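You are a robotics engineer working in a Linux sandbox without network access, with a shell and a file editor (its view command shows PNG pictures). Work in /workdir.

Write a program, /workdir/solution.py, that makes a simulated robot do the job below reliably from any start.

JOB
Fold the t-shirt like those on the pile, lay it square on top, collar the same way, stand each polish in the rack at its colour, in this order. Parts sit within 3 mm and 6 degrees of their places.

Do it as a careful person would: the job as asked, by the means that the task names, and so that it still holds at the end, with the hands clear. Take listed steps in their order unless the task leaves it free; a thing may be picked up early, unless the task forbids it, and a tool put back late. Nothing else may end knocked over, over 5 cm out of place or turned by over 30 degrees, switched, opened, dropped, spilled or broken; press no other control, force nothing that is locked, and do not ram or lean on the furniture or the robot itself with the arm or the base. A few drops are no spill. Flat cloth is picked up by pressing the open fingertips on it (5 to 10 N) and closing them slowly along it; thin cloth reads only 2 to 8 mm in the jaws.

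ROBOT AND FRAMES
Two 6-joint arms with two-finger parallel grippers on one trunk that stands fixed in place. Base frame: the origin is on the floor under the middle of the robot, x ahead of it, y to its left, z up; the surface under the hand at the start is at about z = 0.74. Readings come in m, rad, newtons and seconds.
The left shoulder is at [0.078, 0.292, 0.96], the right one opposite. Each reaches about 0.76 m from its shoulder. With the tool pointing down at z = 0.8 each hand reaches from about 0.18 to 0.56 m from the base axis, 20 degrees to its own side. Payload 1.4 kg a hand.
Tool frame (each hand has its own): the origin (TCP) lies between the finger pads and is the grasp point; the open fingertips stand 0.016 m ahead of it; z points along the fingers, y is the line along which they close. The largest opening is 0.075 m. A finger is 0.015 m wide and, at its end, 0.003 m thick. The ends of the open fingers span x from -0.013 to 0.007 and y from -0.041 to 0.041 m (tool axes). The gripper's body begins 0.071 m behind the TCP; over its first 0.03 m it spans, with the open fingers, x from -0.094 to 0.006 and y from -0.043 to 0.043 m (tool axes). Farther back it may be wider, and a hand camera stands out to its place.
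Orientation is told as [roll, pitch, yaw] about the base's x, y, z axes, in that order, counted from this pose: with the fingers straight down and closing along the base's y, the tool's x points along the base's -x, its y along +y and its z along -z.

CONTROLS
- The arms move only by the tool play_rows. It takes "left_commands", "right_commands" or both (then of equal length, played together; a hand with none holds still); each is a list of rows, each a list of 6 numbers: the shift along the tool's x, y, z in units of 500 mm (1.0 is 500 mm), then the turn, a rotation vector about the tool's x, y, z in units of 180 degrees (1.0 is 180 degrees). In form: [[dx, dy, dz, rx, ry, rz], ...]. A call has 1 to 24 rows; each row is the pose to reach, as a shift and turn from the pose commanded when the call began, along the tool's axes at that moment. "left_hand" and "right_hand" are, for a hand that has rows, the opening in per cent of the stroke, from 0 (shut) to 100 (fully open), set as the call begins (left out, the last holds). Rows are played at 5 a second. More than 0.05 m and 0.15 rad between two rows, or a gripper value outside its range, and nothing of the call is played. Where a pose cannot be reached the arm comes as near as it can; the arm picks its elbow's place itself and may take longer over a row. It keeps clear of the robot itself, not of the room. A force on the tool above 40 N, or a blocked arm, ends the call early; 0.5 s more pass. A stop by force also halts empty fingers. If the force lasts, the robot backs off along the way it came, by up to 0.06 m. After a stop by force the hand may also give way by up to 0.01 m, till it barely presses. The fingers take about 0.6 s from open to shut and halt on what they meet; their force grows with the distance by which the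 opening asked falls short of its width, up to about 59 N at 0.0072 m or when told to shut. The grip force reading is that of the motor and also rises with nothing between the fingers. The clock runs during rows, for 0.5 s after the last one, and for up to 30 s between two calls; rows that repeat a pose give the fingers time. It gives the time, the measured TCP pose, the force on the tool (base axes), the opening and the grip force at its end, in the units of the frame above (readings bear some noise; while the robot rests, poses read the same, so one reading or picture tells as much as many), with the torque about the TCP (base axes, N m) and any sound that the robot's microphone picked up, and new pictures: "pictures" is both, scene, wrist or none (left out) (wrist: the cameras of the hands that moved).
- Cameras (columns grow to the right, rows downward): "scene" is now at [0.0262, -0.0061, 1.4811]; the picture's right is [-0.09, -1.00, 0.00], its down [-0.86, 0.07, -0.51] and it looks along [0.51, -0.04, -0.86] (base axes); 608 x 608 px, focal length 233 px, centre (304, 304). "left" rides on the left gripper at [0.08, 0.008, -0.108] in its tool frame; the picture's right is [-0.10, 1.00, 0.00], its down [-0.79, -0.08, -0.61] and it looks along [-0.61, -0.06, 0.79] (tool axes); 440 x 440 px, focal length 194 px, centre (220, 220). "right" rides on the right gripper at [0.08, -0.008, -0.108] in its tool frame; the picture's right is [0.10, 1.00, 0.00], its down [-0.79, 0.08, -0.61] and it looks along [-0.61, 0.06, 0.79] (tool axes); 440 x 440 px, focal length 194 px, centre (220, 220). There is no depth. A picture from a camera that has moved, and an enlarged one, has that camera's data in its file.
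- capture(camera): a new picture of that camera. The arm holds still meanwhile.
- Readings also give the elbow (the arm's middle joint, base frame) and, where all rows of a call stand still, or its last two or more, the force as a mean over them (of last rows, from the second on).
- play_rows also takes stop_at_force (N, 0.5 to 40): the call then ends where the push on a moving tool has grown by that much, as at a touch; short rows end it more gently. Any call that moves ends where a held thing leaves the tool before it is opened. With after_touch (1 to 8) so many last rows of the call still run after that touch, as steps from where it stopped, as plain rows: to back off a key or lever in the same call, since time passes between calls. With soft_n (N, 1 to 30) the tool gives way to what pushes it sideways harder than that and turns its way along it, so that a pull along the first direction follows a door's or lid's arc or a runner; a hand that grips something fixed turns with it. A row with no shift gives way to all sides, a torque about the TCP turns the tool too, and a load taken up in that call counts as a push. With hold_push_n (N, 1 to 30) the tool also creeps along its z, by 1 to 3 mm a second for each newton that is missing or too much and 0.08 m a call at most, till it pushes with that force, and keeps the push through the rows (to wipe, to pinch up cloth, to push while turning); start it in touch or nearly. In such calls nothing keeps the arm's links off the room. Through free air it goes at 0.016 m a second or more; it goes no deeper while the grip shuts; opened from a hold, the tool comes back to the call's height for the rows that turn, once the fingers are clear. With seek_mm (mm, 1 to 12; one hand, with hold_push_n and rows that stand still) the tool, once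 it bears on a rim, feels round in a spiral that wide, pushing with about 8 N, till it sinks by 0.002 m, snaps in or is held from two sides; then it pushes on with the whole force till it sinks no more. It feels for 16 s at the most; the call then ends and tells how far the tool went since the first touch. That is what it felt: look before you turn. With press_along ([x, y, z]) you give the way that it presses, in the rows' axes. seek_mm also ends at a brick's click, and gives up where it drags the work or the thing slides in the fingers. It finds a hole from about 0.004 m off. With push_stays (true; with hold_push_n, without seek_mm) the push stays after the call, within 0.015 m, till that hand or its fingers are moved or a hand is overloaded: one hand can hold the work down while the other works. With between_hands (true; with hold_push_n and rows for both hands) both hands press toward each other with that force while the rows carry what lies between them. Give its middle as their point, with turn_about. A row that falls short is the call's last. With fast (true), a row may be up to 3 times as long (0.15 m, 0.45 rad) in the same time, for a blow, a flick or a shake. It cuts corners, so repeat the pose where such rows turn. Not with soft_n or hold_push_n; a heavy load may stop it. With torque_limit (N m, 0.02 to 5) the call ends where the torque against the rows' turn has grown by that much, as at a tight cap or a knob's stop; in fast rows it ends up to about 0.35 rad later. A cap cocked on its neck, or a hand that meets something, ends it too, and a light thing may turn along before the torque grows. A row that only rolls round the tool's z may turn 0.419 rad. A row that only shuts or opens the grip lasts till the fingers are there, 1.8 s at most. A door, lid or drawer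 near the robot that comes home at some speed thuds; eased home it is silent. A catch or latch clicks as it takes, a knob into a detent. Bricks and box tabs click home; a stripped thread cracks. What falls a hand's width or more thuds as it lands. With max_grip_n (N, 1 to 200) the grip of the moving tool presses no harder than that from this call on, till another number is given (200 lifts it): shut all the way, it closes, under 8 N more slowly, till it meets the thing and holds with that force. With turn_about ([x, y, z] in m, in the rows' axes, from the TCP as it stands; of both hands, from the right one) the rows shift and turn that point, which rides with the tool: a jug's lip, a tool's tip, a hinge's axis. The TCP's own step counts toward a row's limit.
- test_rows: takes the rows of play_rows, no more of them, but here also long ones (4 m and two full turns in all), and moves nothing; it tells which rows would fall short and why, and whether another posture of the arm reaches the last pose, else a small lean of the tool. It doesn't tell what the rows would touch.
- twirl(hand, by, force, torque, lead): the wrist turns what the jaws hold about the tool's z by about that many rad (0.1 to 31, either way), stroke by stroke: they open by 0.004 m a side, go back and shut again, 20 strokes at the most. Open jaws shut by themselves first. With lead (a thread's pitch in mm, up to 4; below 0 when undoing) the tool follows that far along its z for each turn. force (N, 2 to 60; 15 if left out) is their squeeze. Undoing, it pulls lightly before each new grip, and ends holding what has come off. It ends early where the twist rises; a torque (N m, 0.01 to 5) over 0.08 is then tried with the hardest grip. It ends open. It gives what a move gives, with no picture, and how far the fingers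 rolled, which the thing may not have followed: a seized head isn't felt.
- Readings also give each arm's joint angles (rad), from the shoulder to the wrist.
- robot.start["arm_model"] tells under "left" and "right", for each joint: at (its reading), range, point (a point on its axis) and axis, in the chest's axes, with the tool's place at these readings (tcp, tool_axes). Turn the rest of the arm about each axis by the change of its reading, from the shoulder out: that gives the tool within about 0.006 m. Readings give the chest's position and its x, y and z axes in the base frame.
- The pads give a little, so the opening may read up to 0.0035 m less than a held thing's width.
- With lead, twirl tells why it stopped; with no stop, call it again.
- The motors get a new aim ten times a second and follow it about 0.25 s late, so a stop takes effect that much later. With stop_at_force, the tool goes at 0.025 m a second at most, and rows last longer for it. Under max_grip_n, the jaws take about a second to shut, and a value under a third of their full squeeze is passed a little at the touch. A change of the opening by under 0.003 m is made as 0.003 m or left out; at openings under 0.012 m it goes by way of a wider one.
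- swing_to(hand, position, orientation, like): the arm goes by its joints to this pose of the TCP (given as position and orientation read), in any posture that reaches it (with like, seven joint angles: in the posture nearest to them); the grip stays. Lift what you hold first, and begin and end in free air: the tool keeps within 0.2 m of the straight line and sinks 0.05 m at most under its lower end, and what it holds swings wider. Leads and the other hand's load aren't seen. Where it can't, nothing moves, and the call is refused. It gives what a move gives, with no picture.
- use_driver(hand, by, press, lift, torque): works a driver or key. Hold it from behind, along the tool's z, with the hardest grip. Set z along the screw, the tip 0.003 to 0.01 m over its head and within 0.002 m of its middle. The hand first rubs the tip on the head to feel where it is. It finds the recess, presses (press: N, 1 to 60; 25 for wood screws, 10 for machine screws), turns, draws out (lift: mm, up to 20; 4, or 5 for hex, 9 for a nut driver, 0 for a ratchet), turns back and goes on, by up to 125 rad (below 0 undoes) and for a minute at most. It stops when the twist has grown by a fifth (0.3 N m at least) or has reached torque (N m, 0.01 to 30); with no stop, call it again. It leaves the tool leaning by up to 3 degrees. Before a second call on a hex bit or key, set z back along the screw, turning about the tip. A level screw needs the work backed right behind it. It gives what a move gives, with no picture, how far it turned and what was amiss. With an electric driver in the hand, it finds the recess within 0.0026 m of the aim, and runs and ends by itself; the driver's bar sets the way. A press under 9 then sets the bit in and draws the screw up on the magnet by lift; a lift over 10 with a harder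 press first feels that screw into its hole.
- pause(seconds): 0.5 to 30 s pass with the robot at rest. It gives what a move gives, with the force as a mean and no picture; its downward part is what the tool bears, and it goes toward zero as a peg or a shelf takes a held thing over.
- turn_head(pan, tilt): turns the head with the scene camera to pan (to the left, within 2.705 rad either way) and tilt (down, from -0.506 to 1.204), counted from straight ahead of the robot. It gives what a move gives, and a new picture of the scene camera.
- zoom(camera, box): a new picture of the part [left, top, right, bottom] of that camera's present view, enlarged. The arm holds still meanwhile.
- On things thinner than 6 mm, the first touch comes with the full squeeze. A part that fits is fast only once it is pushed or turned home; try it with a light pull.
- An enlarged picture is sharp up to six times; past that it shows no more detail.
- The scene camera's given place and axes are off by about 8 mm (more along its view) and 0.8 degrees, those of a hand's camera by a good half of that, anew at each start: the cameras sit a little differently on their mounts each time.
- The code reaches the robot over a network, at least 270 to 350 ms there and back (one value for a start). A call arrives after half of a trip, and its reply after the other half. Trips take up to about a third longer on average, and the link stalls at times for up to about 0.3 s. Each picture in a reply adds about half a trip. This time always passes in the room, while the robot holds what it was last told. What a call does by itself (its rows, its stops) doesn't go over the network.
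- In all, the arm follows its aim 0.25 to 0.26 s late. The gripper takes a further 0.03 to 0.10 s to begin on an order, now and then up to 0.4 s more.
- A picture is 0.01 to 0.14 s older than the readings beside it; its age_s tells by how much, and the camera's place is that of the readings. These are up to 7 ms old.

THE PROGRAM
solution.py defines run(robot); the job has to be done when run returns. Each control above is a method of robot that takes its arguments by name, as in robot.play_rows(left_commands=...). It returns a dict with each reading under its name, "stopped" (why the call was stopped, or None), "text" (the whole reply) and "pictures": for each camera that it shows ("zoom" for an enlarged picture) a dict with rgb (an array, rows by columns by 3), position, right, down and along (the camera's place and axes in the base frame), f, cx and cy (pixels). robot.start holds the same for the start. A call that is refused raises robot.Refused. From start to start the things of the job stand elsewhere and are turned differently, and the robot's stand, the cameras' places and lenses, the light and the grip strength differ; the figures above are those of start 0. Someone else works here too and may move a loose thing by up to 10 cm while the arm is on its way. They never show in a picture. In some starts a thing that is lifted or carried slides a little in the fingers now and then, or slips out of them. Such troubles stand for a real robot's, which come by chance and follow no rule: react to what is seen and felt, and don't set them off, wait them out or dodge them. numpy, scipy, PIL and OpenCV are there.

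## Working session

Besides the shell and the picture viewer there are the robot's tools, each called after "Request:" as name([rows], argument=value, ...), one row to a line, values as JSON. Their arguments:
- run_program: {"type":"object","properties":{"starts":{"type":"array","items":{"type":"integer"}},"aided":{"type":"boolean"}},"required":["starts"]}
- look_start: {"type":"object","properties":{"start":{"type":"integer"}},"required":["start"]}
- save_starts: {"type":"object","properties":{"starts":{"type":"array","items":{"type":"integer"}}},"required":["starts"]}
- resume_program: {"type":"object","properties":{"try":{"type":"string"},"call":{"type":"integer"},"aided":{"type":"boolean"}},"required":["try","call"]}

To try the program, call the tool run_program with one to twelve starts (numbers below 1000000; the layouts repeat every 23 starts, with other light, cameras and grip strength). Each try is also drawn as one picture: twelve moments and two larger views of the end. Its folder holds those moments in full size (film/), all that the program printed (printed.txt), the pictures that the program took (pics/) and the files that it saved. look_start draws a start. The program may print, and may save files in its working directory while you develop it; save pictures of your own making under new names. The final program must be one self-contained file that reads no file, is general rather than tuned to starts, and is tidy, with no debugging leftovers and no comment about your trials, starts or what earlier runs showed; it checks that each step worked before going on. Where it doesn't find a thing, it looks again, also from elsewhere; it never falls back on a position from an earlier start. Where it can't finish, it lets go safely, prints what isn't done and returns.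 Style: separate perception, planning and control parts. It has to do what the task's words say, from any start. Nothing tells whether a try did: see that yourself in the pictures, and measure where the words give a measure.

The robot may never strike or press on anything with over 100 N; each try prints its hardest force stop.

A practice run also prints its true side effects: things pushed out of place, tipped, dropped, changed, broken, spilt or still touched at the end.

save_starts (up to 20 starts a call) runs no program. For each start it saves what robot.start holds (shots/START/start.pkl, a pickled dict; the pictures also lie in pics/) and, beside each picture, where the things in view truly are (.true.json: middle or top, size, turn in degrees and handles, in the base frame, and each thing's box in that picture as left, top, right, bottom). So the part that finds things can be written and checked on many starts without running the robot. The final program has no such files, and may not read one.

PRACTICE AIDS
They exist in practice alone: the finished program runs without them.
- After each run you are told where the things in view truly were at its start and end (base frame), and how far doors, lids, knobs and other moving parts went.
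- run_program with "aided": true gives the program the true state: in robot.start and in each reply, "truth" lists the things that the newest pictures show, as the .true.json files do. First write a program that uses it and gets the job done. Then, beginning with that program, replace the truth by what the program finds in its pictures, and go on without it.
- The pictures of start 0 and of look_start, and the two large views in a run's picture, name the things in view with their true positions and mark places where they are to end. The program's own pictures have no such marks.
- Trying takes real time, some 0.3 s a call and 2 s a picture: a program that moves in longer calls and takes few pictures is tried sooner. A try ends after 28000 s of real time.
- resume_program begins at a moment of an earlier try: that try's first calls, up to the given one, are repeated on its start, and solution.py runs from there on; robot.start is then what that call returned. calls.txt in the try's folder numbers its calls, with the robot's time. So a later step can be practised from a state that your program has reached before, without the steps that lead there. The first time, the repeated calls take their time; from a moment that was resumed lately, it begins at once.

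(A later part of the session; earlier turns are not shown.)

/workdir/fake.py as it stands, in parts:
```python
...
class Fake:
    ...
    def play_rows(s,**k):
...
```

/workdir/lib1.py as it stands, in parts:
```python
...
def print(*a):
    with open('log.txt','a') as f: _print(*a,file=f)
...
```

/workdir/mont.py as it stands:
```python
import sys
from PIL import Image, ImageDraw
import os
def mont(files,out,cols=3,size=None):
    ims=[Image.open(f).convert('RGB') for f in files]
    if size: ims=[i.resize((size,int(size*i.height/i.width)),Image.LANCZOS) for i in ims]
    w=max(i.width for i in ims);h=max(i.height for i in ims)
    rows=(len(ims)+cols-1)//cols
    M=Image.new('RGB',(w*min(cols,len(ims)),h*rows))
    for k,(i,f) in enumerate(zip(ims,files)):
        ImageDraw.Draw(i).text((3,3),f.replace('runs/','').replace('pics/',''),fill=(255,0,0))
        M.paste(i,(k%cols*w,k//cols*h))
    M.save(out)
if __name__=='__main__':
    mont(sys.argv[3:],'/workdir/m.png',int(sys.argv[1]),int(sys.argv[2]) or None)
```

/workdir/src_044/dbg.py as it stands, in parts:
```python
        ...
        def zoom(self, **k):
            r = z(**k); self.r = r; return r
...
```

Request:
run_program(starts=[5008,5009,5010,5011,5012,5013,5014,5015,5016,5017,5018,5019], aided=false)

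```text
start 5008: the program ran to its end; ended at 586 s after 268 calls; force stops 0; side effects: none; picture: runs/045_start5008/film.png
truly, at the start (base frame, m): green t-shirt middle [0.524, -0.14, 0.742], its own corners (two of the hem, then the upper outer ends) [[0.264, 0.042, 0.742], [0.264, -0.322, 0.743], [0.651, -0.414, 0.743], [0.651, 0.134, 0.743]], the middle of its top edge [0.748, -0.14, 0.742], 100% lying open; party rack middle [0.685, 0.257, 0.75], turned -33.0 degrees; party polish middle [0.505, 0.189, 0.766], turned -81.0 degrees; party polish middle [0.549, 0.369, 0.766], turned 97.0 degrees; party polish middle [0.469, 0.283, 0.766], turned 82.0 degrees; party polish middle [0.448, 0.129, 0.766], turned 153.0 degrees; party polish middle [0.482, 0.07, 0.766], turned -108.0 degrees
truly, at the end (base frame, m): green t-shirt middle [0.48, -0.563, 0.794], its own corners (two of the hem, then the upper outer ends) [[0.594, -0.525, 0.783], [0.6, -0.594, 0.783], [0.498, -0.529, 0.782], [0.51, -0.59, 0.793]], the middle of its top edge [0.6, -0.569, 0.79], 28% lying open; party rack middle [0.668, 0.259, 0.75], turned -32.0 degrees; party polish middle [0.643, 0.313, 0.776], turned -66.0 degrees; party polish middle [0.685, 0.286, 0.776], turned 85.0 degrees; party polish middle [0.728, 0.259, 0.776], turned 80.0 degrees; party polish middle [0.636, 0.255, 0.776], turned 171.0 degrees; party polish middle [0.679, 0.228, 0.776], turned -84.0 degrees; folded green t-shirt middle [0.488, -0.569, 0.771], turned -88.0 degrees; folded green t-shirt middle [0.495, -0.567, 0.75], turned -87.0 degrees
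Done: getting ready.
Done: making room for the shirt.
Done: folding the shirt onto the pile.
Done: leaving the pile in its place.
Done: standing the polishes in the rack.

start 5009: the program ran to its end; ended at 564 s after 255 calls; force stops 0; side effects: none; picture: runs/045_start5009/film.png
truly, at the start (base frame, m): green t-shirt middle [0.474, -0.14, 0.742], its own corners (two of the hem, then the upper outer ends) [[0.214, 0.042, 0.742], [0.214, -0.322, 0.743], [0.601, -0.415, 0.743], [0.601, 0.134, 0.743]], the middle of its top edge [0.698, -0.14, 0.742], 100% lying open; party rack middle [0.579, 0.25, 0.75], turned 78.0 degrees; party polish middle [0.429, 0.138, 0.766], turned -58.0 degrees; party polish middle [0.435, 0.305, 0.766], turned 103.0 degrees; party polish middle [0.476, 0.39, 0.766], turned -174.0 degrees; party polish middle [0.459, 0.222, 0.766], turned -100.0 degrees; party polish middle [0.346, 0.136, 0.766], turned 132.0 degrees
truly, at the end (base frame, m): green t-shirt middle [0.424, -0.542, 0.795], its own corners (two of the hem, then the upper outer ends) [[0.524, -0.506, 0.783], [0.541, -0.585, 0.783], [0.433, -0.514, 0.782], [0.463, -0.571, 0.791]], the middle of its top edge [0.545, -0.548, 0.788], 28% lying open; party rack middle [0.568, 0.252, 0.75], turned 77.0 degrees; party polish middle [0.527, 0.21, 0.776], turned -44.0 degrees; party polish middle [0.538, 0.259, 0.776], turned 94.0 degrees; party polish middle [0.549, 0.308, 0.776], turned 171.0 degrees; party polish middle [0.583, 0.223, 0.776], turned -98.0 degrees; party polish middle [0.594, 0.272, 0.776], turned 169.0 degrees; folded green t-shirt middle [0.426, -0.54, 0.771], turned -87.0 degrees; folded green t-shirt middle [0.431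, -0.539, 0.75], turned -88.0 degrees
Done: getting ready.
Done: making room for the shirt.
Done: folding the shirt onto the pile.
Done: leaving the pile in its place.
Done: standing the polishes in the rack.

start 5010: the program ran to its end; ended at 542 s after 238 calls; force stops 0; side effects: none; picture: runs/045_start5010/film.png
truly, at the start (base frame, m): green t-shirt middle [0.524, -0.14, 0.742], its own corners (two of the hem, then the upper outer ends) [[0.264, 0.042, 0.742], [0.264, -0.322, 0.743], [0.651, -0.415, 0.743], [0.651, 0.134, 0.743]], the middle of its top edge [0.748, -0.14, 0.742], 100% lying open; party rack middle [0.645, 0.303, 0.75], turned 45.0 degrees; party polish middle [0.511, 0.094, 0.766], turned -128.0 degrees; party polish middle [0.496, 0.308, 0.766], turned 140.0 degrees; party polish middle [0.506, 0.374, 0.766], turned 141.0 degrees; party polish middle [0.403, 0.178, 0.766], turned -70.0 degrees; party polish middle [0.405, 0.322, 0.766], turned 109.0 degrees
truly, at the end (base frame, m): green t-shirt middle [0.444, -0.537, 0.795], its own corners (two of the hem, then the upper outer ends) [[0.538, -0.487, 0.783], [0.554, -0.535, 0.783], [0.47, -0.502, 0.782], [0.478, -0.549, 0.804]], the middle of its top edge [0.562, -0.52, 0.785], 28% lying open; party rack middle [0.635, 0.304, 0.75], turned 45.0 degrees; party polish middle [0.578, 0.29, 0.776], turned -93.0 degrees; party polish middle [0.613, 0.326, 0.776], turned 142.0 degrees; party polish middle [0.648, 0.361, 0.776], turned 135.0 degrees; party polish middle [0.632, 0.271, 0.776], turned -53.0 degrees; party polish middle [0.668, 0.307, 0.776], turned 103.0 degrees; folded green t-shirt middle [0.447, -0.539, 0.771], turned -80.0 degrees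; folded green t-shirt middle [0.456, -0.535, 0.75], turned -84.0 degrees
Done: getting ready.
Done: making room for the shirt.
Done: folding the shirt onto the pile.
Done: leaving the pile in its place.
Done: standing the polishes in the rack.

start 5011: the program ran to its end; ended at 568 s after 243 calls; force stops 0; side effects: none; picture: runs/045_start5011/film.png
truly, at the start (base frame, m): green t-shirt middle [0.474, -0.14, 0.742], its own corners (two of the hem, then the upper outer ends) [[0.214, 0.042, 0.742], [0.214, -0.322, 0.743], [0.601, -0.415, 0.743], [0.601, 0.134, 0.743]], the middle of its top edge [0.698, -0.14, 0.742], 100% lying open; party rack middle [0.663, 0.247, 0.75], turned -161.0 degrees; party polish middle [0.471, 0.17, 0.766], turned -73.0 degrees; party polish middle [0.527, 0.367, 0.766], turned 64.0 degrees; party polish middle [0.447, 0.334, 0.766], turned 60.0 degrees; party polish middle [0.36, 0.215, 0.766], turned 11.0 degrees; party polish middle [0.259, 0.102, 0.766], turned 85.0 degrees
truly, at the end (base frame, m): green t-shirt middle [0.4, -0.532, 0.794], its own corners (two of the hem, then the upper outer ends) [[0.509, -0.501, 0.783], [0.512, -0.558, 0.783], [0.416, -0.492, 0.782], [0.415, -0.544, 0.801]], the middle of its top edge [0.521, -0.524, 0.792], 28% lying open; party rack middle [0.647, 0.25, 0.75], turned -162.0 degrees; party polish middle [0.705, 0.235, 0.776], turned -31.0 degrees; party polish middle [0.657, 0.22, 0.776], turned 47.0 degrees; party polish middle [0.609, 0.205, 0.776], turned 45.0 degrees; party polish middle [0.665, 0.277, 0.776], turned 23.0 degrees; party polish middle [0.618, 0.262, 0.776], turned 135.0 degrees; folded green t-shirt middle [0.406, -0.534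, 0.771], turned -87.0 degrees; folded green t-shirt middle [0.412, -0.53, 0.75], turned -88.0 degrees
Done: getting ready.
Done: making room for the shirt.
Done: folding the shirt onto the pile.
Done: leaving the pile in its place.
Done: standing the polishes in the rack.

start 5012: the program ran to its end; ended at 553 s after 251 calls; force stops 0; side effects: none; picture: runs/045_start5012/film.png
truly, at the start (base frame, m): green t-shirt middle [0.474, -0.14, 0.742], its own corners (two of the hem, then the upper outer ends) [[0.214, 0.042, 0.742], [0.214, -0.322, 0.743], [0.601, -0.415, 0.743], [0.601, 0.134, 0.743]], the middle of its top edge [0.698, -0.14, 0.742], 100% lying open; party rack middle [0.672, 0.248, 0.75], turned -43.0 degrees; party polish middle [0.379, 0.143, 0.766], turned -12.0 degrees; party polish middle [0.506, 0.242, 0.766], turned -39.0 degrees; party polish middle [0.481, 0.439, 0.766], turned -82.0 degrees; party polish middle [0.308, 0.111, 0.766], turned -116.0 degrees; party polish middle [0.492, 0.308, 0.766], turned 20.0 degrees
truly, at the end (base frame, m): green t-shirt middle [0.364, -0.496, 0.795], its own corners (two of the hem, then the upper outer ends) [[0.471, -0.48, 0.783], [0.465, -0.525, 0.783], [0.409, -0.486, 0.782], [0.377, -0.54, 0.805]], the middle of its top edge [0.485, -0.508, 0.793], 27% lying open; party rack middle [0.658, 0.25, 0.75], turned -43.0 degrees; party polish middle [0.642, 0.307, 0.776], turned 15.0 degrees; party polish middle [0.679, 0.273, 0.776], turned -45.0 degrees; party polish middle [0.715, 0.239, 0.776], turned -105.0 degrees; party polish middle [0.625, 0.252, 0.776], turned -63.0 degrees; party polish middle [0.662, 0.218, 0.776], turned 11.0 degrees; folded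 green t-shirt middle [0.362, -0.499, 0.771], turned -91.0 degrees; folded green t-shirt middle [0.365, -0.503, 0.75], turned -94.0 degrees
Done: getting ready.
Done: making room for the shirt.
Done: folding the shirt onto the pile.
Done: leaving the pile in its place.
Done: standing the polishes in the rack.

start 5013: the program ran to its end; ended at 657 s after 281 calls; force stops 0; side effects: none; picture: runs/045_start5013/film.png
truly, at the start (base frame, m): green t-shirt middle [0.474, -0.14, 0.742], its own corners (two of the hem, then the upper outer ends) [[0.214, 0.042, 0.742], [0.214, -0.322, 0.743], [0.601, -0.415, 0.743], [0.601, 0.134, 0.743]], the middle of its top edge [0.698, -0.14, 0.742], 100% lying open; party rack middle [0.689, 0.251, 0.75], turned 78.0 degrees; party polish middle [0.377, 0.147, 0.766], turned -157.0 degrees; party polish middle [0.434, 0.32, 0.766], turned -172.0 degrees; party polish middle [0.265, 0.224, 0.766], turned -72.0 degrees; party polish middle [0.53, 0.247, 0.766], turned -96.0 degrees; party polish middle [0.465, 0.232, 0.766], turned -165.0 degrees
truly, at the end (base frame, m): green t-shirt middle [0.444, -0.547, 0.795], its own corners (two of the hem, then the upper outer ends) [[0.5, -0.48, 0.786], [0.562, -0.577, 0.782], [0.476, -0.523, 0.783], [0.459, -0.562, 0.799]], the middle of its top edge [0.561, -0.554, 0.788], 27% lying open; party rack middle [0.676, 0.254, 0.75], turned 80.0 degrees; party polish middle [0.323, 0.305, 0.766], turned -163.0 degrees; party polish middle [0.434, 0.32, 0.766], turned -172.0 degrees; party polish middle [0.655, 0.308, 0.776], turned 21.0 degrees; party polish middle [0.693, 0.226, 0.776], turned -94.0 degrees; party polish middle [0.701, 0.275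, 0.776], turned -168.0 degrees; folded green t-shirt middle [0.445, -0.553, 0.771], turned -95.0 degrees; folded green t-shirt middle [0.446, -0.559, 0.75], turned -96.0 degrees
Done: getting ready.
Done: making room for the shirt.
Done: folding the shirt onto the pile.
Done: leaving the pile in its place.
Not done: standing the polishes in the rack (only 3 of 5 polishes stand in the rack).

start 5014: the program ran to its end; ended at 662 s after 291 calls; force stops 0; side effects: none; picture: runs/045_start5014/film.png
truly, at the start (base frame, m): green t-shirt middle [0.524, -0.14, 0.742], its own corners (two of the hem, then the upper outer ends) [[0.264, 0.042, 0.742], [0.264, -0.322, 0.743], [0.651, -0.415, 0.743], [0.651, 0.134, 0.743]], the middle of its top edge [0.748, -0.14, 0.742], 100% lying open; party rack middle [0.665, 0.279, 0.75], turned -38.0 degrees; party polish middle [0.597, 0.154, 0.766], turned -81.0 degrees; party polish middle [0.514, 0.343, 0.766], turned 145.0 degrees; party polish middle [0.514, 0.15, 0.766], turned -52.0 degrees; party polish middle [0.415, 0.123, 0.766], turned -143.0 degrees; party polish middle [0.452, 0.228, 0.766], turned 179.0 degrees
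truly, at the end (base frame, m): green t-shirt middle [0.472, -0.564, 0.793], its own corners (two of the hem, then the upper outer ends) [[0.573, -0.508, 0.784], [0.595, -0.598, 0.782], [0.5, -0.526, 0.782], [0.511, -0.587, 0.787]], the middle of its top edge [0.594, -0.558, 0.788], 29% lying open; party rack middle [0.652, 0.28, 0.75], turned -38.0 degrees; party polish middle [0.631, 0.336, 0.776], turned -64.0 degrees; party polish middle [0.671, 0.305, 0.776], turned 140.0 degrees; party polish middle [0.71, 0.274, 0.776], turned -36.0 degrees; party polish middle [0.619, 0.28, 0.776], turned -121.0 degrees; party polish middle [0.658, 0.249, 0.776], turned -176.0 degrees; folded green t-shirt middle [0.473, -0.566, 0.771], turned -87.0 degrees; folded green t-shirt middle [0.479, -0.565, 0.75], turned -87.0 degrees
Done: getting ready.
Done: making room for the shirt.
Done: folding the shirt onto the pile.
Done: leaving the pile in its place.
Done: standing the polishes in the rack.

start 5015: the program ran to its end; ended at 565 s after 245 calls; force stops 0; side effects: none; picture: runs/045_start5015/film.png
truly, at the start (base frame, m): green t-shirt middle [0.474, -0.14, 0.742], its own corners (two of the hem, then the upper outer ends) [[0.214, 0.042, 0.742], [0.214, -0.322, 0.743], [0.601, -0.415, 0.743], [0.601, 0.134, 0.743]], the middle of its top edge [0.698, -0.14, 0.742], 100% lying open; party rack middle [0.635, 0.263, 0.75], turned -119.0 degrees; party polish middle [0.43, 0.134, 0.766], turned -119.0 degrees; party polish middle [0.46, 0.405, 0.766], turned -133.0 degrees; party polish middle [0.395, 0.313, 0.766], turned 53.0 degrees; party polish middle [0.4, 0.182, 0.766], turned -104.0 degrees; party polish middle [0.423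, 0.23, 0.766], turned 84.0 degrees
truly, at the end (base frame, m): green t-shirt middle [0.427, -0.563, 0.795], its own corners (two of the hem, then the upper outer ends) [[0.513, -0.564, 0.787], [0.524, -0.612, 0.783], [0.457, -0.541, 0.782], [0.432, -0.607, 0.8]], the middle of its top edge [0.541, -0.601, 0.786], 28% lying open; party rack middle [0.622, 0.265, 0.75], turned -120.0 degrees; party polish middle [0.674, 0.292, 0.776], turned -59.0 degrees; party polish middle [0.648, 0.249, 0.776], turned -153.0 degrees; party polish middle [0.624, 0.206, 0.776], turned 42.0 degrees; party polish middle [0.616, 0.297, 0.776], turned -127.0 degrees; party polish middle [0.591, 0.254, 0.776], turned 89.0 degrees; folded green t-shirt middle [0.431, -0.568, 0.771], turned -104.0 degrees; folded green t-shirt middle [0.434, -0.573, 0.75], turned -105.0 degrees
Done: getting ready.
Done: making room for the shirt.
Done: folding the shirt onto the pile.
Done: leaving the pile in its place.
Done: standing the polishes in the rack.

start 5016: the program ran to its end; ended at 596 s after 276 calls; force stops 0; side effects: none; picture: runs/045_start5016/film.png
truly, at the start (base frame, m): green t-shirt middle [0.524, -0.14, 0.742], its own corners (two of the hem, then the upper outer ends) [[0.264, 0.042, 0.742], [0.264, -0.322, 0.743], [0.651, -0.414, 0.743], [0.651, 0.134, 0.743]], the middle of its top edge [0.748, -0.14, 0.742], 100% lying open; party rack middle [0.618, 0.291, 0.75], turned 122.0 degrees; party polish middle [0.403, 0.13, 0.766], turned -125.0 degrees; party polish middle [0.461, 0.252, 0.766], turned -101.0 degrees; party polish middle [0.411, 0.31, 0.766], turned 132.0 degrees; party polish middle [0.454, 0.127, 0.766], turned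 166.0 degrees; party polish middle [0.298, 0.149, 0.766], turned 95.0 degrees
truly, at the end (base frame, m): green t-shirt middle [0.422, -0.553, 0.794], its own corners (two of the hem, then the upper outer ends) [[0.536, -0.531, 0.783], [0.541, -0.601, 0.776], [0.449, -0.527, 0.782], [0.435, -0.592, 0.797]], the middle of its top edge [0.537, -0.558, 0.789], 28% lying open; party rack middle [0.608, 0.291, 0.75], turned 121.0 degrees; party polish middle [0.608, 0.232, 0.776], turned -126.0 degrees; party polish middle [0.582, 0.276, 0.776], turned -87.0 degrees; party polish middle [0.555, 0.318, 0.776], turned 142.0 degrees; party polish middle [0.639, 0.281, 0.776], turned -172.0 degrees; party polish middle [0.612, 0.324, 0.776], turned 156.0 degrees; folded green t-shirt middle [0.419, -0.559, 0.771], turned -94.0 degrees; folded green t-shirt middle [0.422, -0.563, 0.75], turned -95.0 degrees
Done: getting ready.
Done: making room for the shirt.
Done: folding the shirt onto the pile.
Done: leaving the pile in its place.
Done: standing the polishes in the rack.

start 5017: the program ran to its end; ended at 641 s after 286 calls; force stops 0; side effects: none; picture: runs/045_start5017/film.png
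truly, at the start (base frame, m): green t-shirt middle [0.524, -0.19, 0.742], its own corners (two of the hem, then the upper outer ends) [[0.264, -0.008, 0.742], [0.264, -0.372, 0.743], [0.651, -0.465, 0.743], [0.651, 0.084, 0.743]], the middle of its top edge [0.748, -0.19, 0.742], 100% lying open; party rack middle [0.646, 0.189, 0.75], turned -76.0 degrees; party polish middle [0.464, 0.069, 0.766], turned 118.0 degrees; party polish middle [0.522, 0.242, 0.766], turned 92.0 degrees; party polish middle [0.411, 0.251, 0.766], turned 106.0 degrees; party polish middle [0.507, 0.193, 0.766], turned -79.0 degrees; party polish middle [0.322, 0.104, 0.766], turned -50.0 degrees
truly, at the end (base frame, m): green t-shirt middle [0.445, -0.586, 0.795], its own corners (two of the hem, then the upper outer ends) [[0.539, -0.555, 0.785], [0.538, -0.644, 0.783], [0.447, -0.545, 0.783], [0.495, -0.611, 0.788]], the middle of its top edge [0.565, -0.615, 0.779], 28% lying open; party rack middle [0.633, 0.192, 0.75], turned -75.0 degrees; party polish middle [0.65, 0.248, 0.776], turned 141.0 degrees; party polish middle [0.663, 0.2, 0.776], turned 30.0 degrees; party polish middle [0.677, 0.152, 0.776], turned 123.0 degrees; party polish middle [0.606, 0.211, 0.776], turned -75.0 degrees; party polish middle [0.619, 0.162, 0.776], turned -6.0 degrees; folded green t-shirt middle [0.442, -0.592, 0.771], turned -99.0 degrees; folded green t-shirt middle [0.443, -0.603, 0.75], turned -100.0 degrees
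Done: getting ready.
Done: making room for the shirt.
Done: folding the shirt onto the pile.
Done: leaving the pile in its place.
Done: standing the polishes in the rack.

start 5018: the program ran to its end; ended at 618 s after 273 calls; force stops 0; side effects: none; picture: runs/045_start5018/film.png
truly, at the start (base frame, m): green t-shirt middle [0.474, -0.19, 0.742], its own corners (two of the hem, then the upper outer ends) [[0.214, -0.008, 0.742], [0.214, -0.372, 0.743], [0.601, -0.464, 0.743], [0.601, 0.084, 0.743]], the middle of its top edge [0.698, -0.19, 0.742], 100% lying open; party rack middle [0.582, 0.183, 0.75], turned -103.0 degrees; party polish middle [0.456, 0.105, 0.766], turned 20.0 degrees; party polish middle [0.439, 0.251, 0.766], turned 99.0 degrees; party polish middle [0.379, 0.299, 0.766], turned -127.0 degrees; party polish middle [0.391, 0.2, 0.766], turned 173.0 degrees; party polish middle [0.296, 0.148, 0.766], turned 142.0 degrees
truly, at the end (base frame, m): green t-shirt middle [0.436, -0.611, 0.794], its own corners (two of the hem, then the upper outer ends) [[0.554, -0.611, 0.783], [0.533, -0.672, 0.783], [0.474, -0.576, 0.782], [0.439, -0.653, 0.798]], the middle of its top edge [0.553, -0.65, 0.788], 28% lying open; party rack middle [0.571, 0.185, 0.75], turned -102.0 degrees; party polish middle [0.611, 0.228, 0.776], turned 36.0 degrees; party polish middle [0.601, 0.179, 0.776], turned 94.0 degrees; party polish middle [0.591, 0.13, 0.776], turned -143.0 degrees; party polish middle [0.556, 0.214, 0.776], turned -179.0 degrees; party polish middle [0.546, 0.165, 0.776], turned 173.0 degrees; folded green t-shirt middle [0.437, -0.613, 0.771], turned -107.0 degrees; folded green t-shirt middle [0.438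, -0.619, 0.75], turned -108.0 degrees
Done: getting ready.
Done: making room for the shirt.
Done: folding the shirt onto the pile.
Done: leaving the pile in its place.
Done: standing the polishes in the rack.

start 5019: the program ran to its end; ended at 617 s after 269 calls; force stops 0; side effects: none; picture: runs/045_start5019/film.png
truly, at the start (base frame, m): green t-shirt middle [0.474, -0.14, 0.742], its own corners (two of the hem, then the upper outer ends) [[0.214, 0.042, 0.742], [0.214, -0.322, 0.743], [0.601, -0.415, 0.743], [0.601, 0.134, 0.743]], the middle of its top edge [0.698, -0.14, 0.742], 100% lying open; party rack middle [0.706, 0.308, 0.75], turned 113.0 degrees; party polish middle [0.354, 0.146, 0.766], turned -64.0 degrees; party polish middle [0.568, 0.283, 0.766], turned 169.0 degrees; party polish middle [0.23, 0.141, 0.766], turned 128.0 degrees; party polish middle [0.492, 0.351, 0.766], turned 132.0 degrees; party polish middle [0.48, 0.203, 0.766], turned 23.0 degrees
truly, at the end (base frame, m): green t-shirt middle [0.451, -0.58, 0.796], its own corners (two of the hem, then the upper outer ends) [[0.558, -0.611, 0.783], [0.502, -0.603, 0.789], [0.5, -0.578, 0.782], [0.43, -0.62, 0.804]], the middle of its top edge [0.552, -0.632, 0.789], 26% lying open; party rack middle [0.688, 0.31, 0.75], turned 113.0 degrees; party polish middle [0.68, 0.252, 0.776], turned -19.0 degrees; party polish middle [0.659, 0.298, 0.776], turned 171.0 degrees; party polish middle [0.639, 0.344, 0.776], turned -121.0 degrees; party polish middle [0.718, 0.296, 0.776], turned 106.0 degrees; party polish middle [0.698, 0.342, 0.776], turned 59.0 degrees; folded green t-shirt middle [0.454, -0.574, 0.771], turned -116.0 degrees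; folded green t-shirt middle [0.456, -0.571, 0.75], turned -118.0 degrees
Done: getting ready.
Done: making room for the shirt.
Done: folding the shirt onto the pile.
Done: leaving the pile in its place.
Done: standing the polishes in the rack.
```

```bash
cd /workdir && cp solution.py sol045.py && cp -r src src_045 && cat rv.py | head -30 && tail -75 runs/045_start5013/calls.txt | awk '{printf "%s:%s:%s  ", $1,$2,$4} END {print ""}' && ls runs/045_start5013/pics/*.png | tail -32 | xargs -n1 basename | tr '\n' ' ' && python3 mont.py 6 300 $(ls runs/045_start5013/pics/*.png | tail -30)
```

```text
# rectified top views of the pile from the right camera (as laid / at the end), aligned on the print
import sys,glob,json,os,numpy as np,cv2,importlib
from PIL import Image, ImageDraw
S=importlib.import_module('sol039')
def load(f):
    d=json.load(open(f[:-3]+'json')); d['rgb']=np.array(Image.open(f).convert('RGB')); return d
def views(d):
    P=sorted(f for f in glob.glob(d+'/pics/*.png'))
    names=[os.path.basename(f)[4:-4] for f in P]
    R=[i for i,n in enumerate(names) if n=='right'][6:]
    last=R[-1]
    # first right picture after the last pair of head zooms that precede a right picture
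    laid=[i for i in R if names[i-1]=='zoom' and names[i-2]=='zoom'][-1]
    return P[laid],P[last],P[[i for i,n in enumerate(names) if n=='zoom'][0]],P[R[0]-0]
def top(f,z=0.797):
    d=load(f); col=np.percentile(d['rgb'].reshape(-1,3),85,axis=0); p=S.Picture(d,1.0)
    return p
if __name__=='__main__':
    ims=[]
    for d in sorted(sum([glob.glob('runs/'+a) for a in sys.argv[2:]],[])):
        laid,last,z0,_=views(d)
        f=laid if sys.argv[1]=='laid' else last
        dz=load(z0); sc=load(sorted(glob.glob(d+'/pics/*_scene.png'))[1]); pz=S.Picture(dz,S.table_colour(sc)).corrected(S.head_camera_error(S.Picture(sc,S.table_colour(sc))))
        sh=S.Shirt(pz,S.find_garment(pz,(0.5,-0.14),(0.36,0.4),S.CLOTH_TOP))
        col=S.table_colour(load(sorted(glob.glob(d+'/pics/*_right.png'))[1]))
        p=S.Picture(load(f),col)
        c=p.position[:2]
        fr=S.PileMark(sh.pattern,S.LAID_TOP,S.LAID_PRINT).find(p,S.Frame(c,0),0.2,180) or S.Frame(c,0)
        r=0.2; g=fr.to_base(np.stack(np.mgrid[r:-r:400j,r:-r:400j],-1))
        im=np.clip(np.nan_to_num(p.colours(S.at_height(g,0.795)))*[230,200,160],0,255).astype(np.uint8).copy()
207:502.1:play_rows  208:503.2:play_rows  209:503.9:zoom  210:505.9:play_rows  211:507.9:play_rows  212:509.5:play_rows  213:514.6:play_rows  214:515.8:play_rows  215:516.4:zoom  216:518.5:play_rows  217:521.4:play_rows  218:523.3:play_rows  219:524.6:play_rows  220:526.1:play_rows  221:528.3:play_rows  222:533.6:play_rows  223:533.9:zoom  224:540.0:play_rows  225:541.0:play_rows  226:541.6:zoom  227:543.5:play_rows  228:545.6:play_rows  229:547.0:play_rows  230:548.8:play_rows  231:552.1:play_rows  232:552.4:zoom  233:558.6:play_rows  234:559.7:play_rows  235:560.3:zoom  236:562.3:play_rows  237:564.3:play_rows  238:565.6:play_rows  239:567.3:play_rows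  240:570.6:play_rows  241:571.0:zoom  242:577.1:play_rows  243:578.1:play_rows  244:578.8:zoom  245:580.6:play_rows  246:582.9:play_rows  247:584.2:play_rows  248:586.0:play_rows  249:589.2:play_rows  250:589.6:zoom  251:595.9:play_rows  252:597.0:play_rows  253:597.6:zoom  254:599.5:play_rows  255:601.6:play_rows  256:603.0:play_rows  257:604.7:play_rows  258:608.7:play_rows  259:609.0:zoom  260:615.8:play_rows  261:617.0:play_rows  262:617.7:zoom  263:619.8:play_rows  264:621.8:play_rows  265:623.1:play_rows  266:624.8:play_rows  267:628.7:play_rows  268:629.0:zoom  269:635.7:play_rows  270:636.9:play_rows  271:637.6:zoom  272:639.4:play_rows  273:641.5:play_rows  274:642.7:play_rows  275:644.4:play_rows  276:648.3:play_rows  277:648.6:zoom  278:652.1:play_rows  279:653.9:play_rows  280:655.5:play_rows  281:657.2:play_rows  
209_zoom.png 214_left.png 215_zoom.png 224_zoom.png 226_left.png 227_zoom.png 233_left.png 234_zoom.png 244_zoom.png 247_left.png 248_zoom.png 253_left.png 254_zoom.png 263_zoom.png 265_left.png 266_zoom.png 273_zoom.png 275_left.png 276_zoom.png 282_zoom.png 285_left.png 286_zoom.png 292_zoom.png 294_left.png 295_zoom.png 302_zoom.png 304_left.png 305_zoom.png 311_zoom.png 313_left.png 314_zoom.png 321_zoom.png 
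```

View /workdir/m.png

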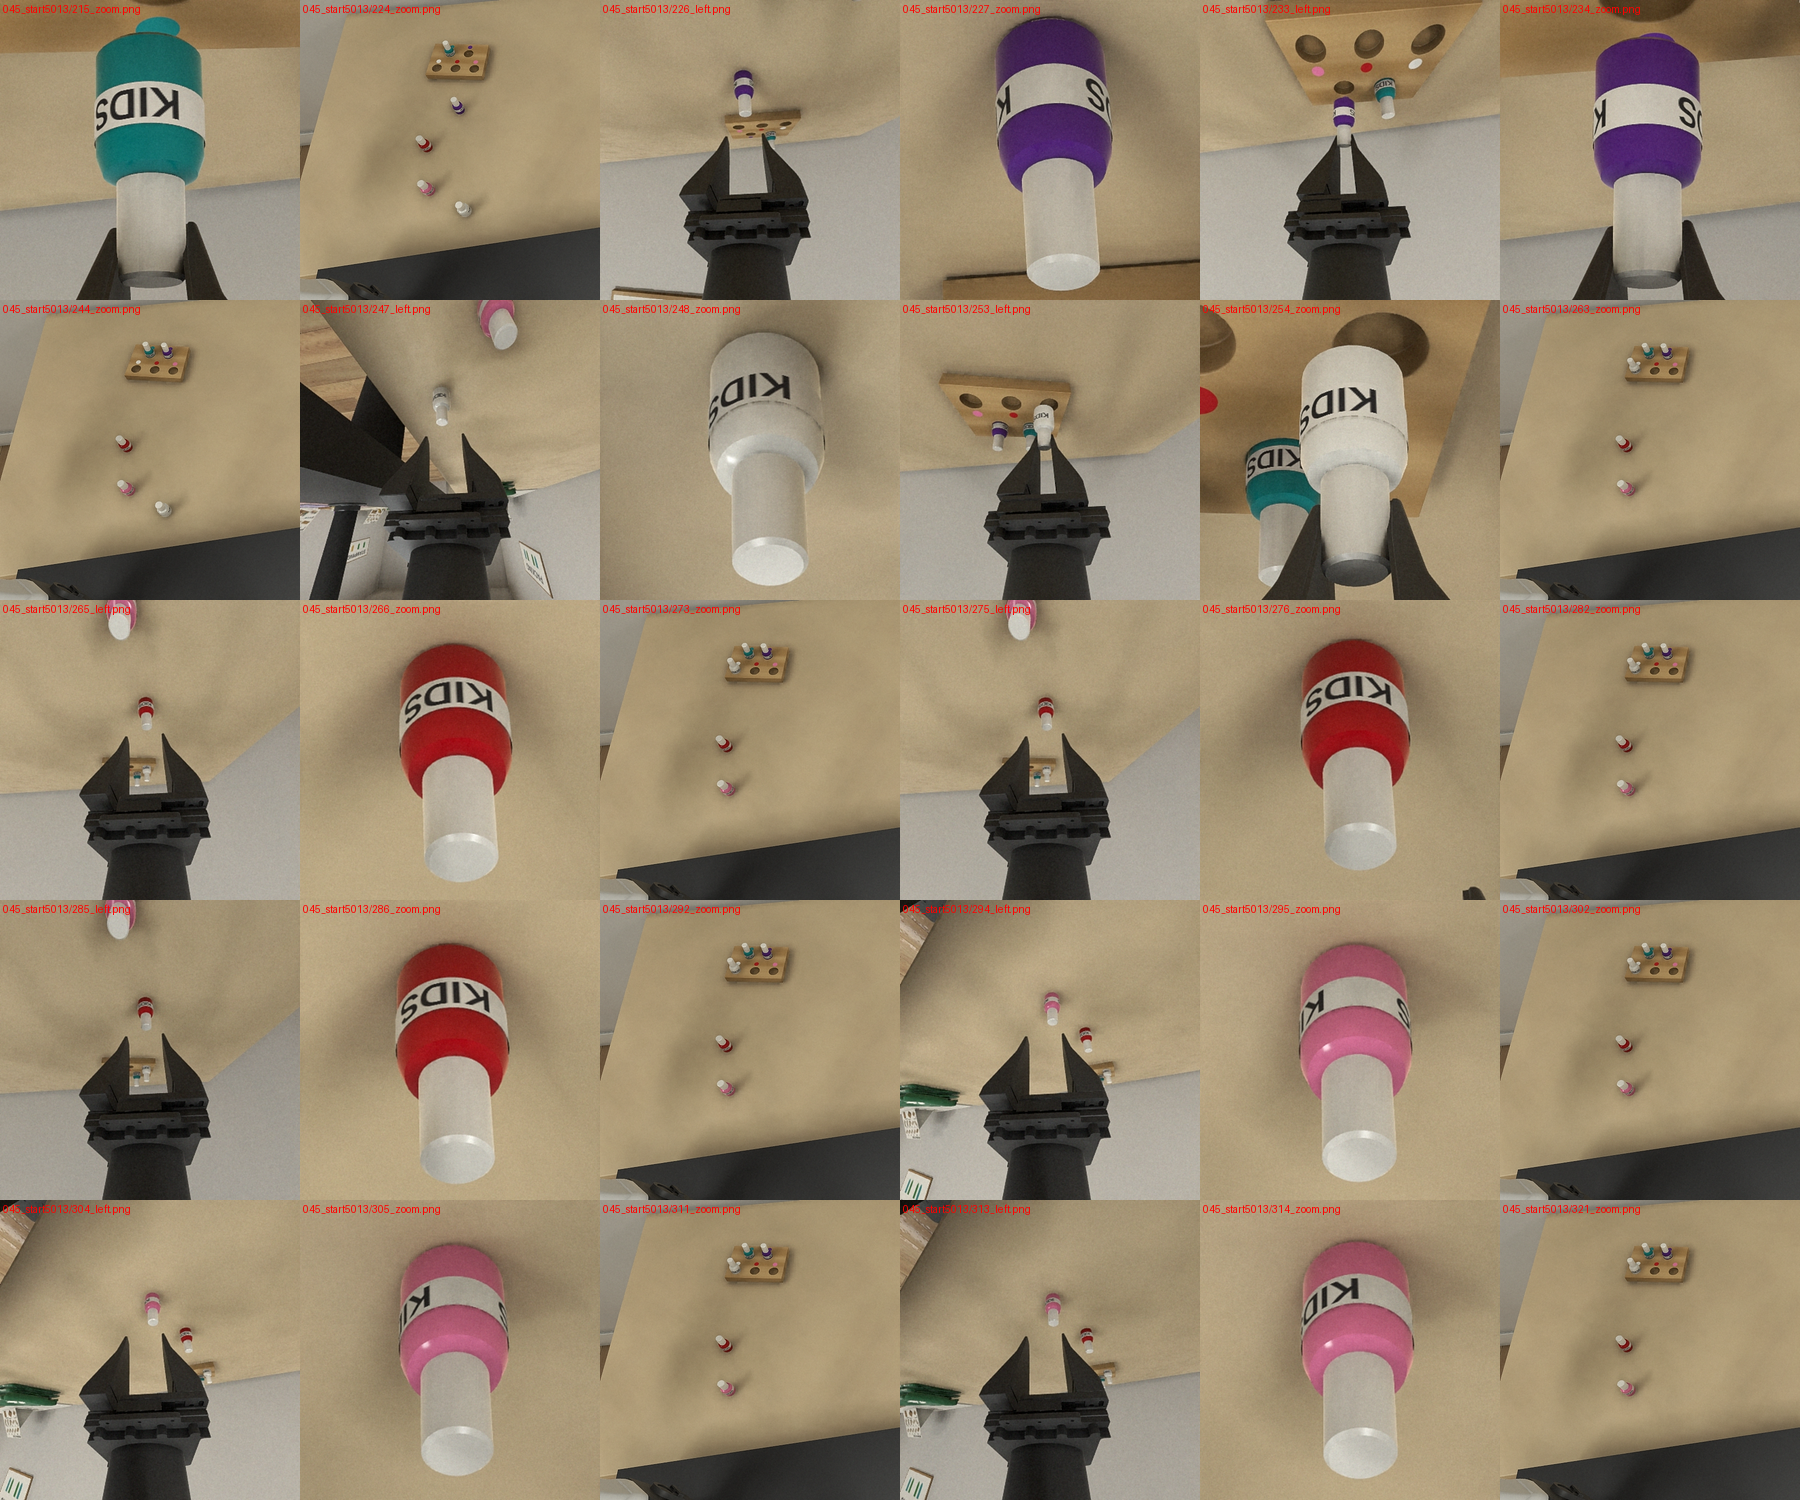

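```bash
cd /workdir && sed -n 222,231p runs/045_start5013/calls.txt && cat > solution.py <<'E'
def show(tag, r):
    print(tag, r['stopped'], {k: r[k] for k in ('clock', 'left_position', 'left_orientation', 'left_finger_gap', 'left_finger_force', 'left_ft_force')})
def run(robot):
    show('start', robot.start); print(robot.start['text'][-900:])
    still = [[0] * 6]
    show('still', robot.play_rows(left_commands=still, pictures='wrist'))
    robot.zoom(camera='left', box=[160, 150, 280, 270])
    show('still', robot.play_rows(left_commands=still * 3))
    show('shut', robot.play_rows(left_commands=still, left_hand=0, max_grip_n=40))
    show('open', robot.play_rows(left_commands=still, left_hand=53))
    show('shut', robot.play_rows(left_commands=still, left_hand=0, max_grip_n=40))
    show('still', robot.play_rows(left_commands=still * 3, pictures='wrist'))
    robot.zoom(camera='left', box=[160, 150, 280, 270])
E
```

```text
222 533.6 s play_rows
223 533.9 s zoom
224 540.0 s play_rows
225 541.0 s play_rows
226 541.6 s zoom
227 543.5 s play_rows
228 545.6 s play_rows
229 547.0 s play_rows
230 548.8 s play_rows
231 552.1 s play_rows
```

Request:
resume_program(try="045_start5013", call=228, aided=true)

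```text
start 5013: the program ran to its end; ended at 556 s after 8 calls; force stops 0; side effects: none; picture: runs/046_start5013/film.png
truly, at the start (base frame, m): green t-shirt middle [0.474, -0.14, 0.742], its own corners (two of the hem, then the upper outer ends) [[0.214, 0.042, 0.742], [0.214, -0.322, 0.743], [0.601, -0.415, 0.743], [0.601, 0.134, 0.743]], the middle of its top edge [0.698, -0.14, 0.742], 100% lying open; party rack middle [0.689, 0.251, 0.75], turned 78.0 degrees; party polish middle [0.377, 0.147, 0.766], turned -157.0 degrees; party polish middle [0.434, 0.32, 0.766], turned -172.0 degrees; party polish middle [0.265, 0.224, 0.766], turned -72.0 degrees; party polish middle [0.53, 0.247, 0.766], turned -96.0 degrees; party polish middle [0.465, 0.232, 0.766], turned -165.0 degrees
truly, at the end (base frame, m): green t-shirt middle [0.444, -0.547, 0.795], its own corners (two of the hem, then the upper outer ends) [[0.5, -0.48, 0.786], [0.562, -0.577, 0.782], [0.476, -0.523, 0.783], [0.459, -0.562, 0.799]], the middle of its top edge [0.561, -0.554, 0.788], 27% lying open; party rack middle [0.676, 0.254, 0.75], turned 80.0 degrees; party polish middle [0.324, 0.306, 0.766], turned -130.0 degrees; party polish middle [0.434, 0.32, 0.766], turned -172.0 degrees; party polish middle [0.655, 0.308, 0.776], turned 21.0 degrees; party polish middle [0.693, 0.226, 0.776], turned -94.0 degrees; party polish middle [0.701, 0.275, 0.776], turned -168.0 degrees; folded green t-shirt middle [0.445, -0.553, 0.771], turned -95.0 degrees; folded green t-shirt middle [0.446, -0.559, 0.75], turned -96.0 degrees
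start None {'clock': 545.6, 'left_position': [0.413, 0.3173, 0.8017], 'left_orientation': [0.016, -0.468, 0.018], 'left_finger_gap': 0.0, 'left_finger_force': 17.8, 'left_ft_force': [0.4, 0.1, -0.3]}
ock: 545.6
left_position: [0.413, 0.3173, 0.8017]
left_orientation: [0.016, -0.468, 0.018]
left_ft_force: [0.4, 0.1, -0.3]
left_mean force: [1.43, -0.16, 0.11]
left_wrist_torque: [-0.02, -0.02, 0.03]
left_finger_gap: 0.0
left_finger_force: 17.8
left_joint angles: [-0.044, 0.318, 0.0, 2.26, 0.096, 1.574, -0.024]
left_elbow: [0.1622, 0.3041, 1.2112]
right_position: [0.1677, -0.6322, 0.9444]
right_orientation: [0.007, -0.056, -1.279]
right_ft_force: [-1.1, 0.4, -0.3]
right_mean force: [-0.07, -0.03, -0.04]
right_wrist_torque: [-0.01, 0.0, 0.01]
right_finger_gap: 0.0751
right_finger_force: 0.1
right_joint angles: [-1.262, 0.419, 0.0, 1.449, 1.218, 1.566, 0.017]
right_elbow: [0.099, -0.4221, 1.2011]
left joints allow a turn about the tool's z of: [2.094, -2.094]
chest position: [0.0001, 0.0, 0.9599]
chest axes: [[1.0, 0.0, 0.0], [0.0, 1.0, 0.0], [0.0, 0.0, 1.0]]
head pan, tilt: [-0.15, 1.051]
still None {'clock': 546.6, 'left_position': [0.413, 0.3173, 0.8016], 'left_orientation': [0.016, -0.468, 0.018], 'left_finger_gap': 0.0, 'left_finger_force': 18.1, 'left_ft_force': [0.8, 0.6, 0.9]}
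still None {'clock': 548.8, 'left_position': [0.4129, 0.3173, 0.8016], 'left_orientation': [0.016, -0.468, 0.018], 'left_finger_gap': 0.0, 'left_finger_force': 18.2, 'left_ft_force': [0.6, 0.2, 0.5]}
shut None {'clock': 549.9, 'left_position': [0.4129, 0.3173, 0.8016], 'left_orientation': [0.016, -0.468, 0.018], 'left_finger_gap': 0.0, 'left_finger_force': 18.0, 'left_ft_force': [-0.2, -0.8, 0.5]}
open None {'clock': 551.4, 'left_position': [0.4129, 0.3173, 0.8015], 'left_orientation': [0.016, -0.468, 0.018], 'left_finger_gap': 0.04, 'left_finger_force': 0.1, 'left_ft_force': [-0.4, 0.4, 2.1]}
shut None {'clock': 553.4, 'left_position': [0.4124, 0.3173, 0.8014], 'left_orientation': [0.014, -0.464, 0.017], 'left_finger_gap': 0.0, 'left_finger_force': 17.7, 'left_ft_force': [-1.1, -0.8, 0.3]}
still None {'clock': 554.9, 'left_position': [0.4124, 0.3173, 0.8014], 'left_orientation': [0.014, -0.464, 0.019], 'left_finger_gap': 0.0, 'left_finger_force': 18.0, 'left_ft_force': [-0.4, -0.2, 0.7]}
```

```bash
cd /workdir && cp sol045.py solution.py && ls runs/046_start5013/pics/ && python3 mont.py 3 500 $(ls runs/046_start5013/pics/*.png | tail -6)
```

```text
271_left.json
271_left.png
273_zoom.json
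273_zoom.png
278_left.json
278_left.png
279_zoom.json
279_zoom.png
```

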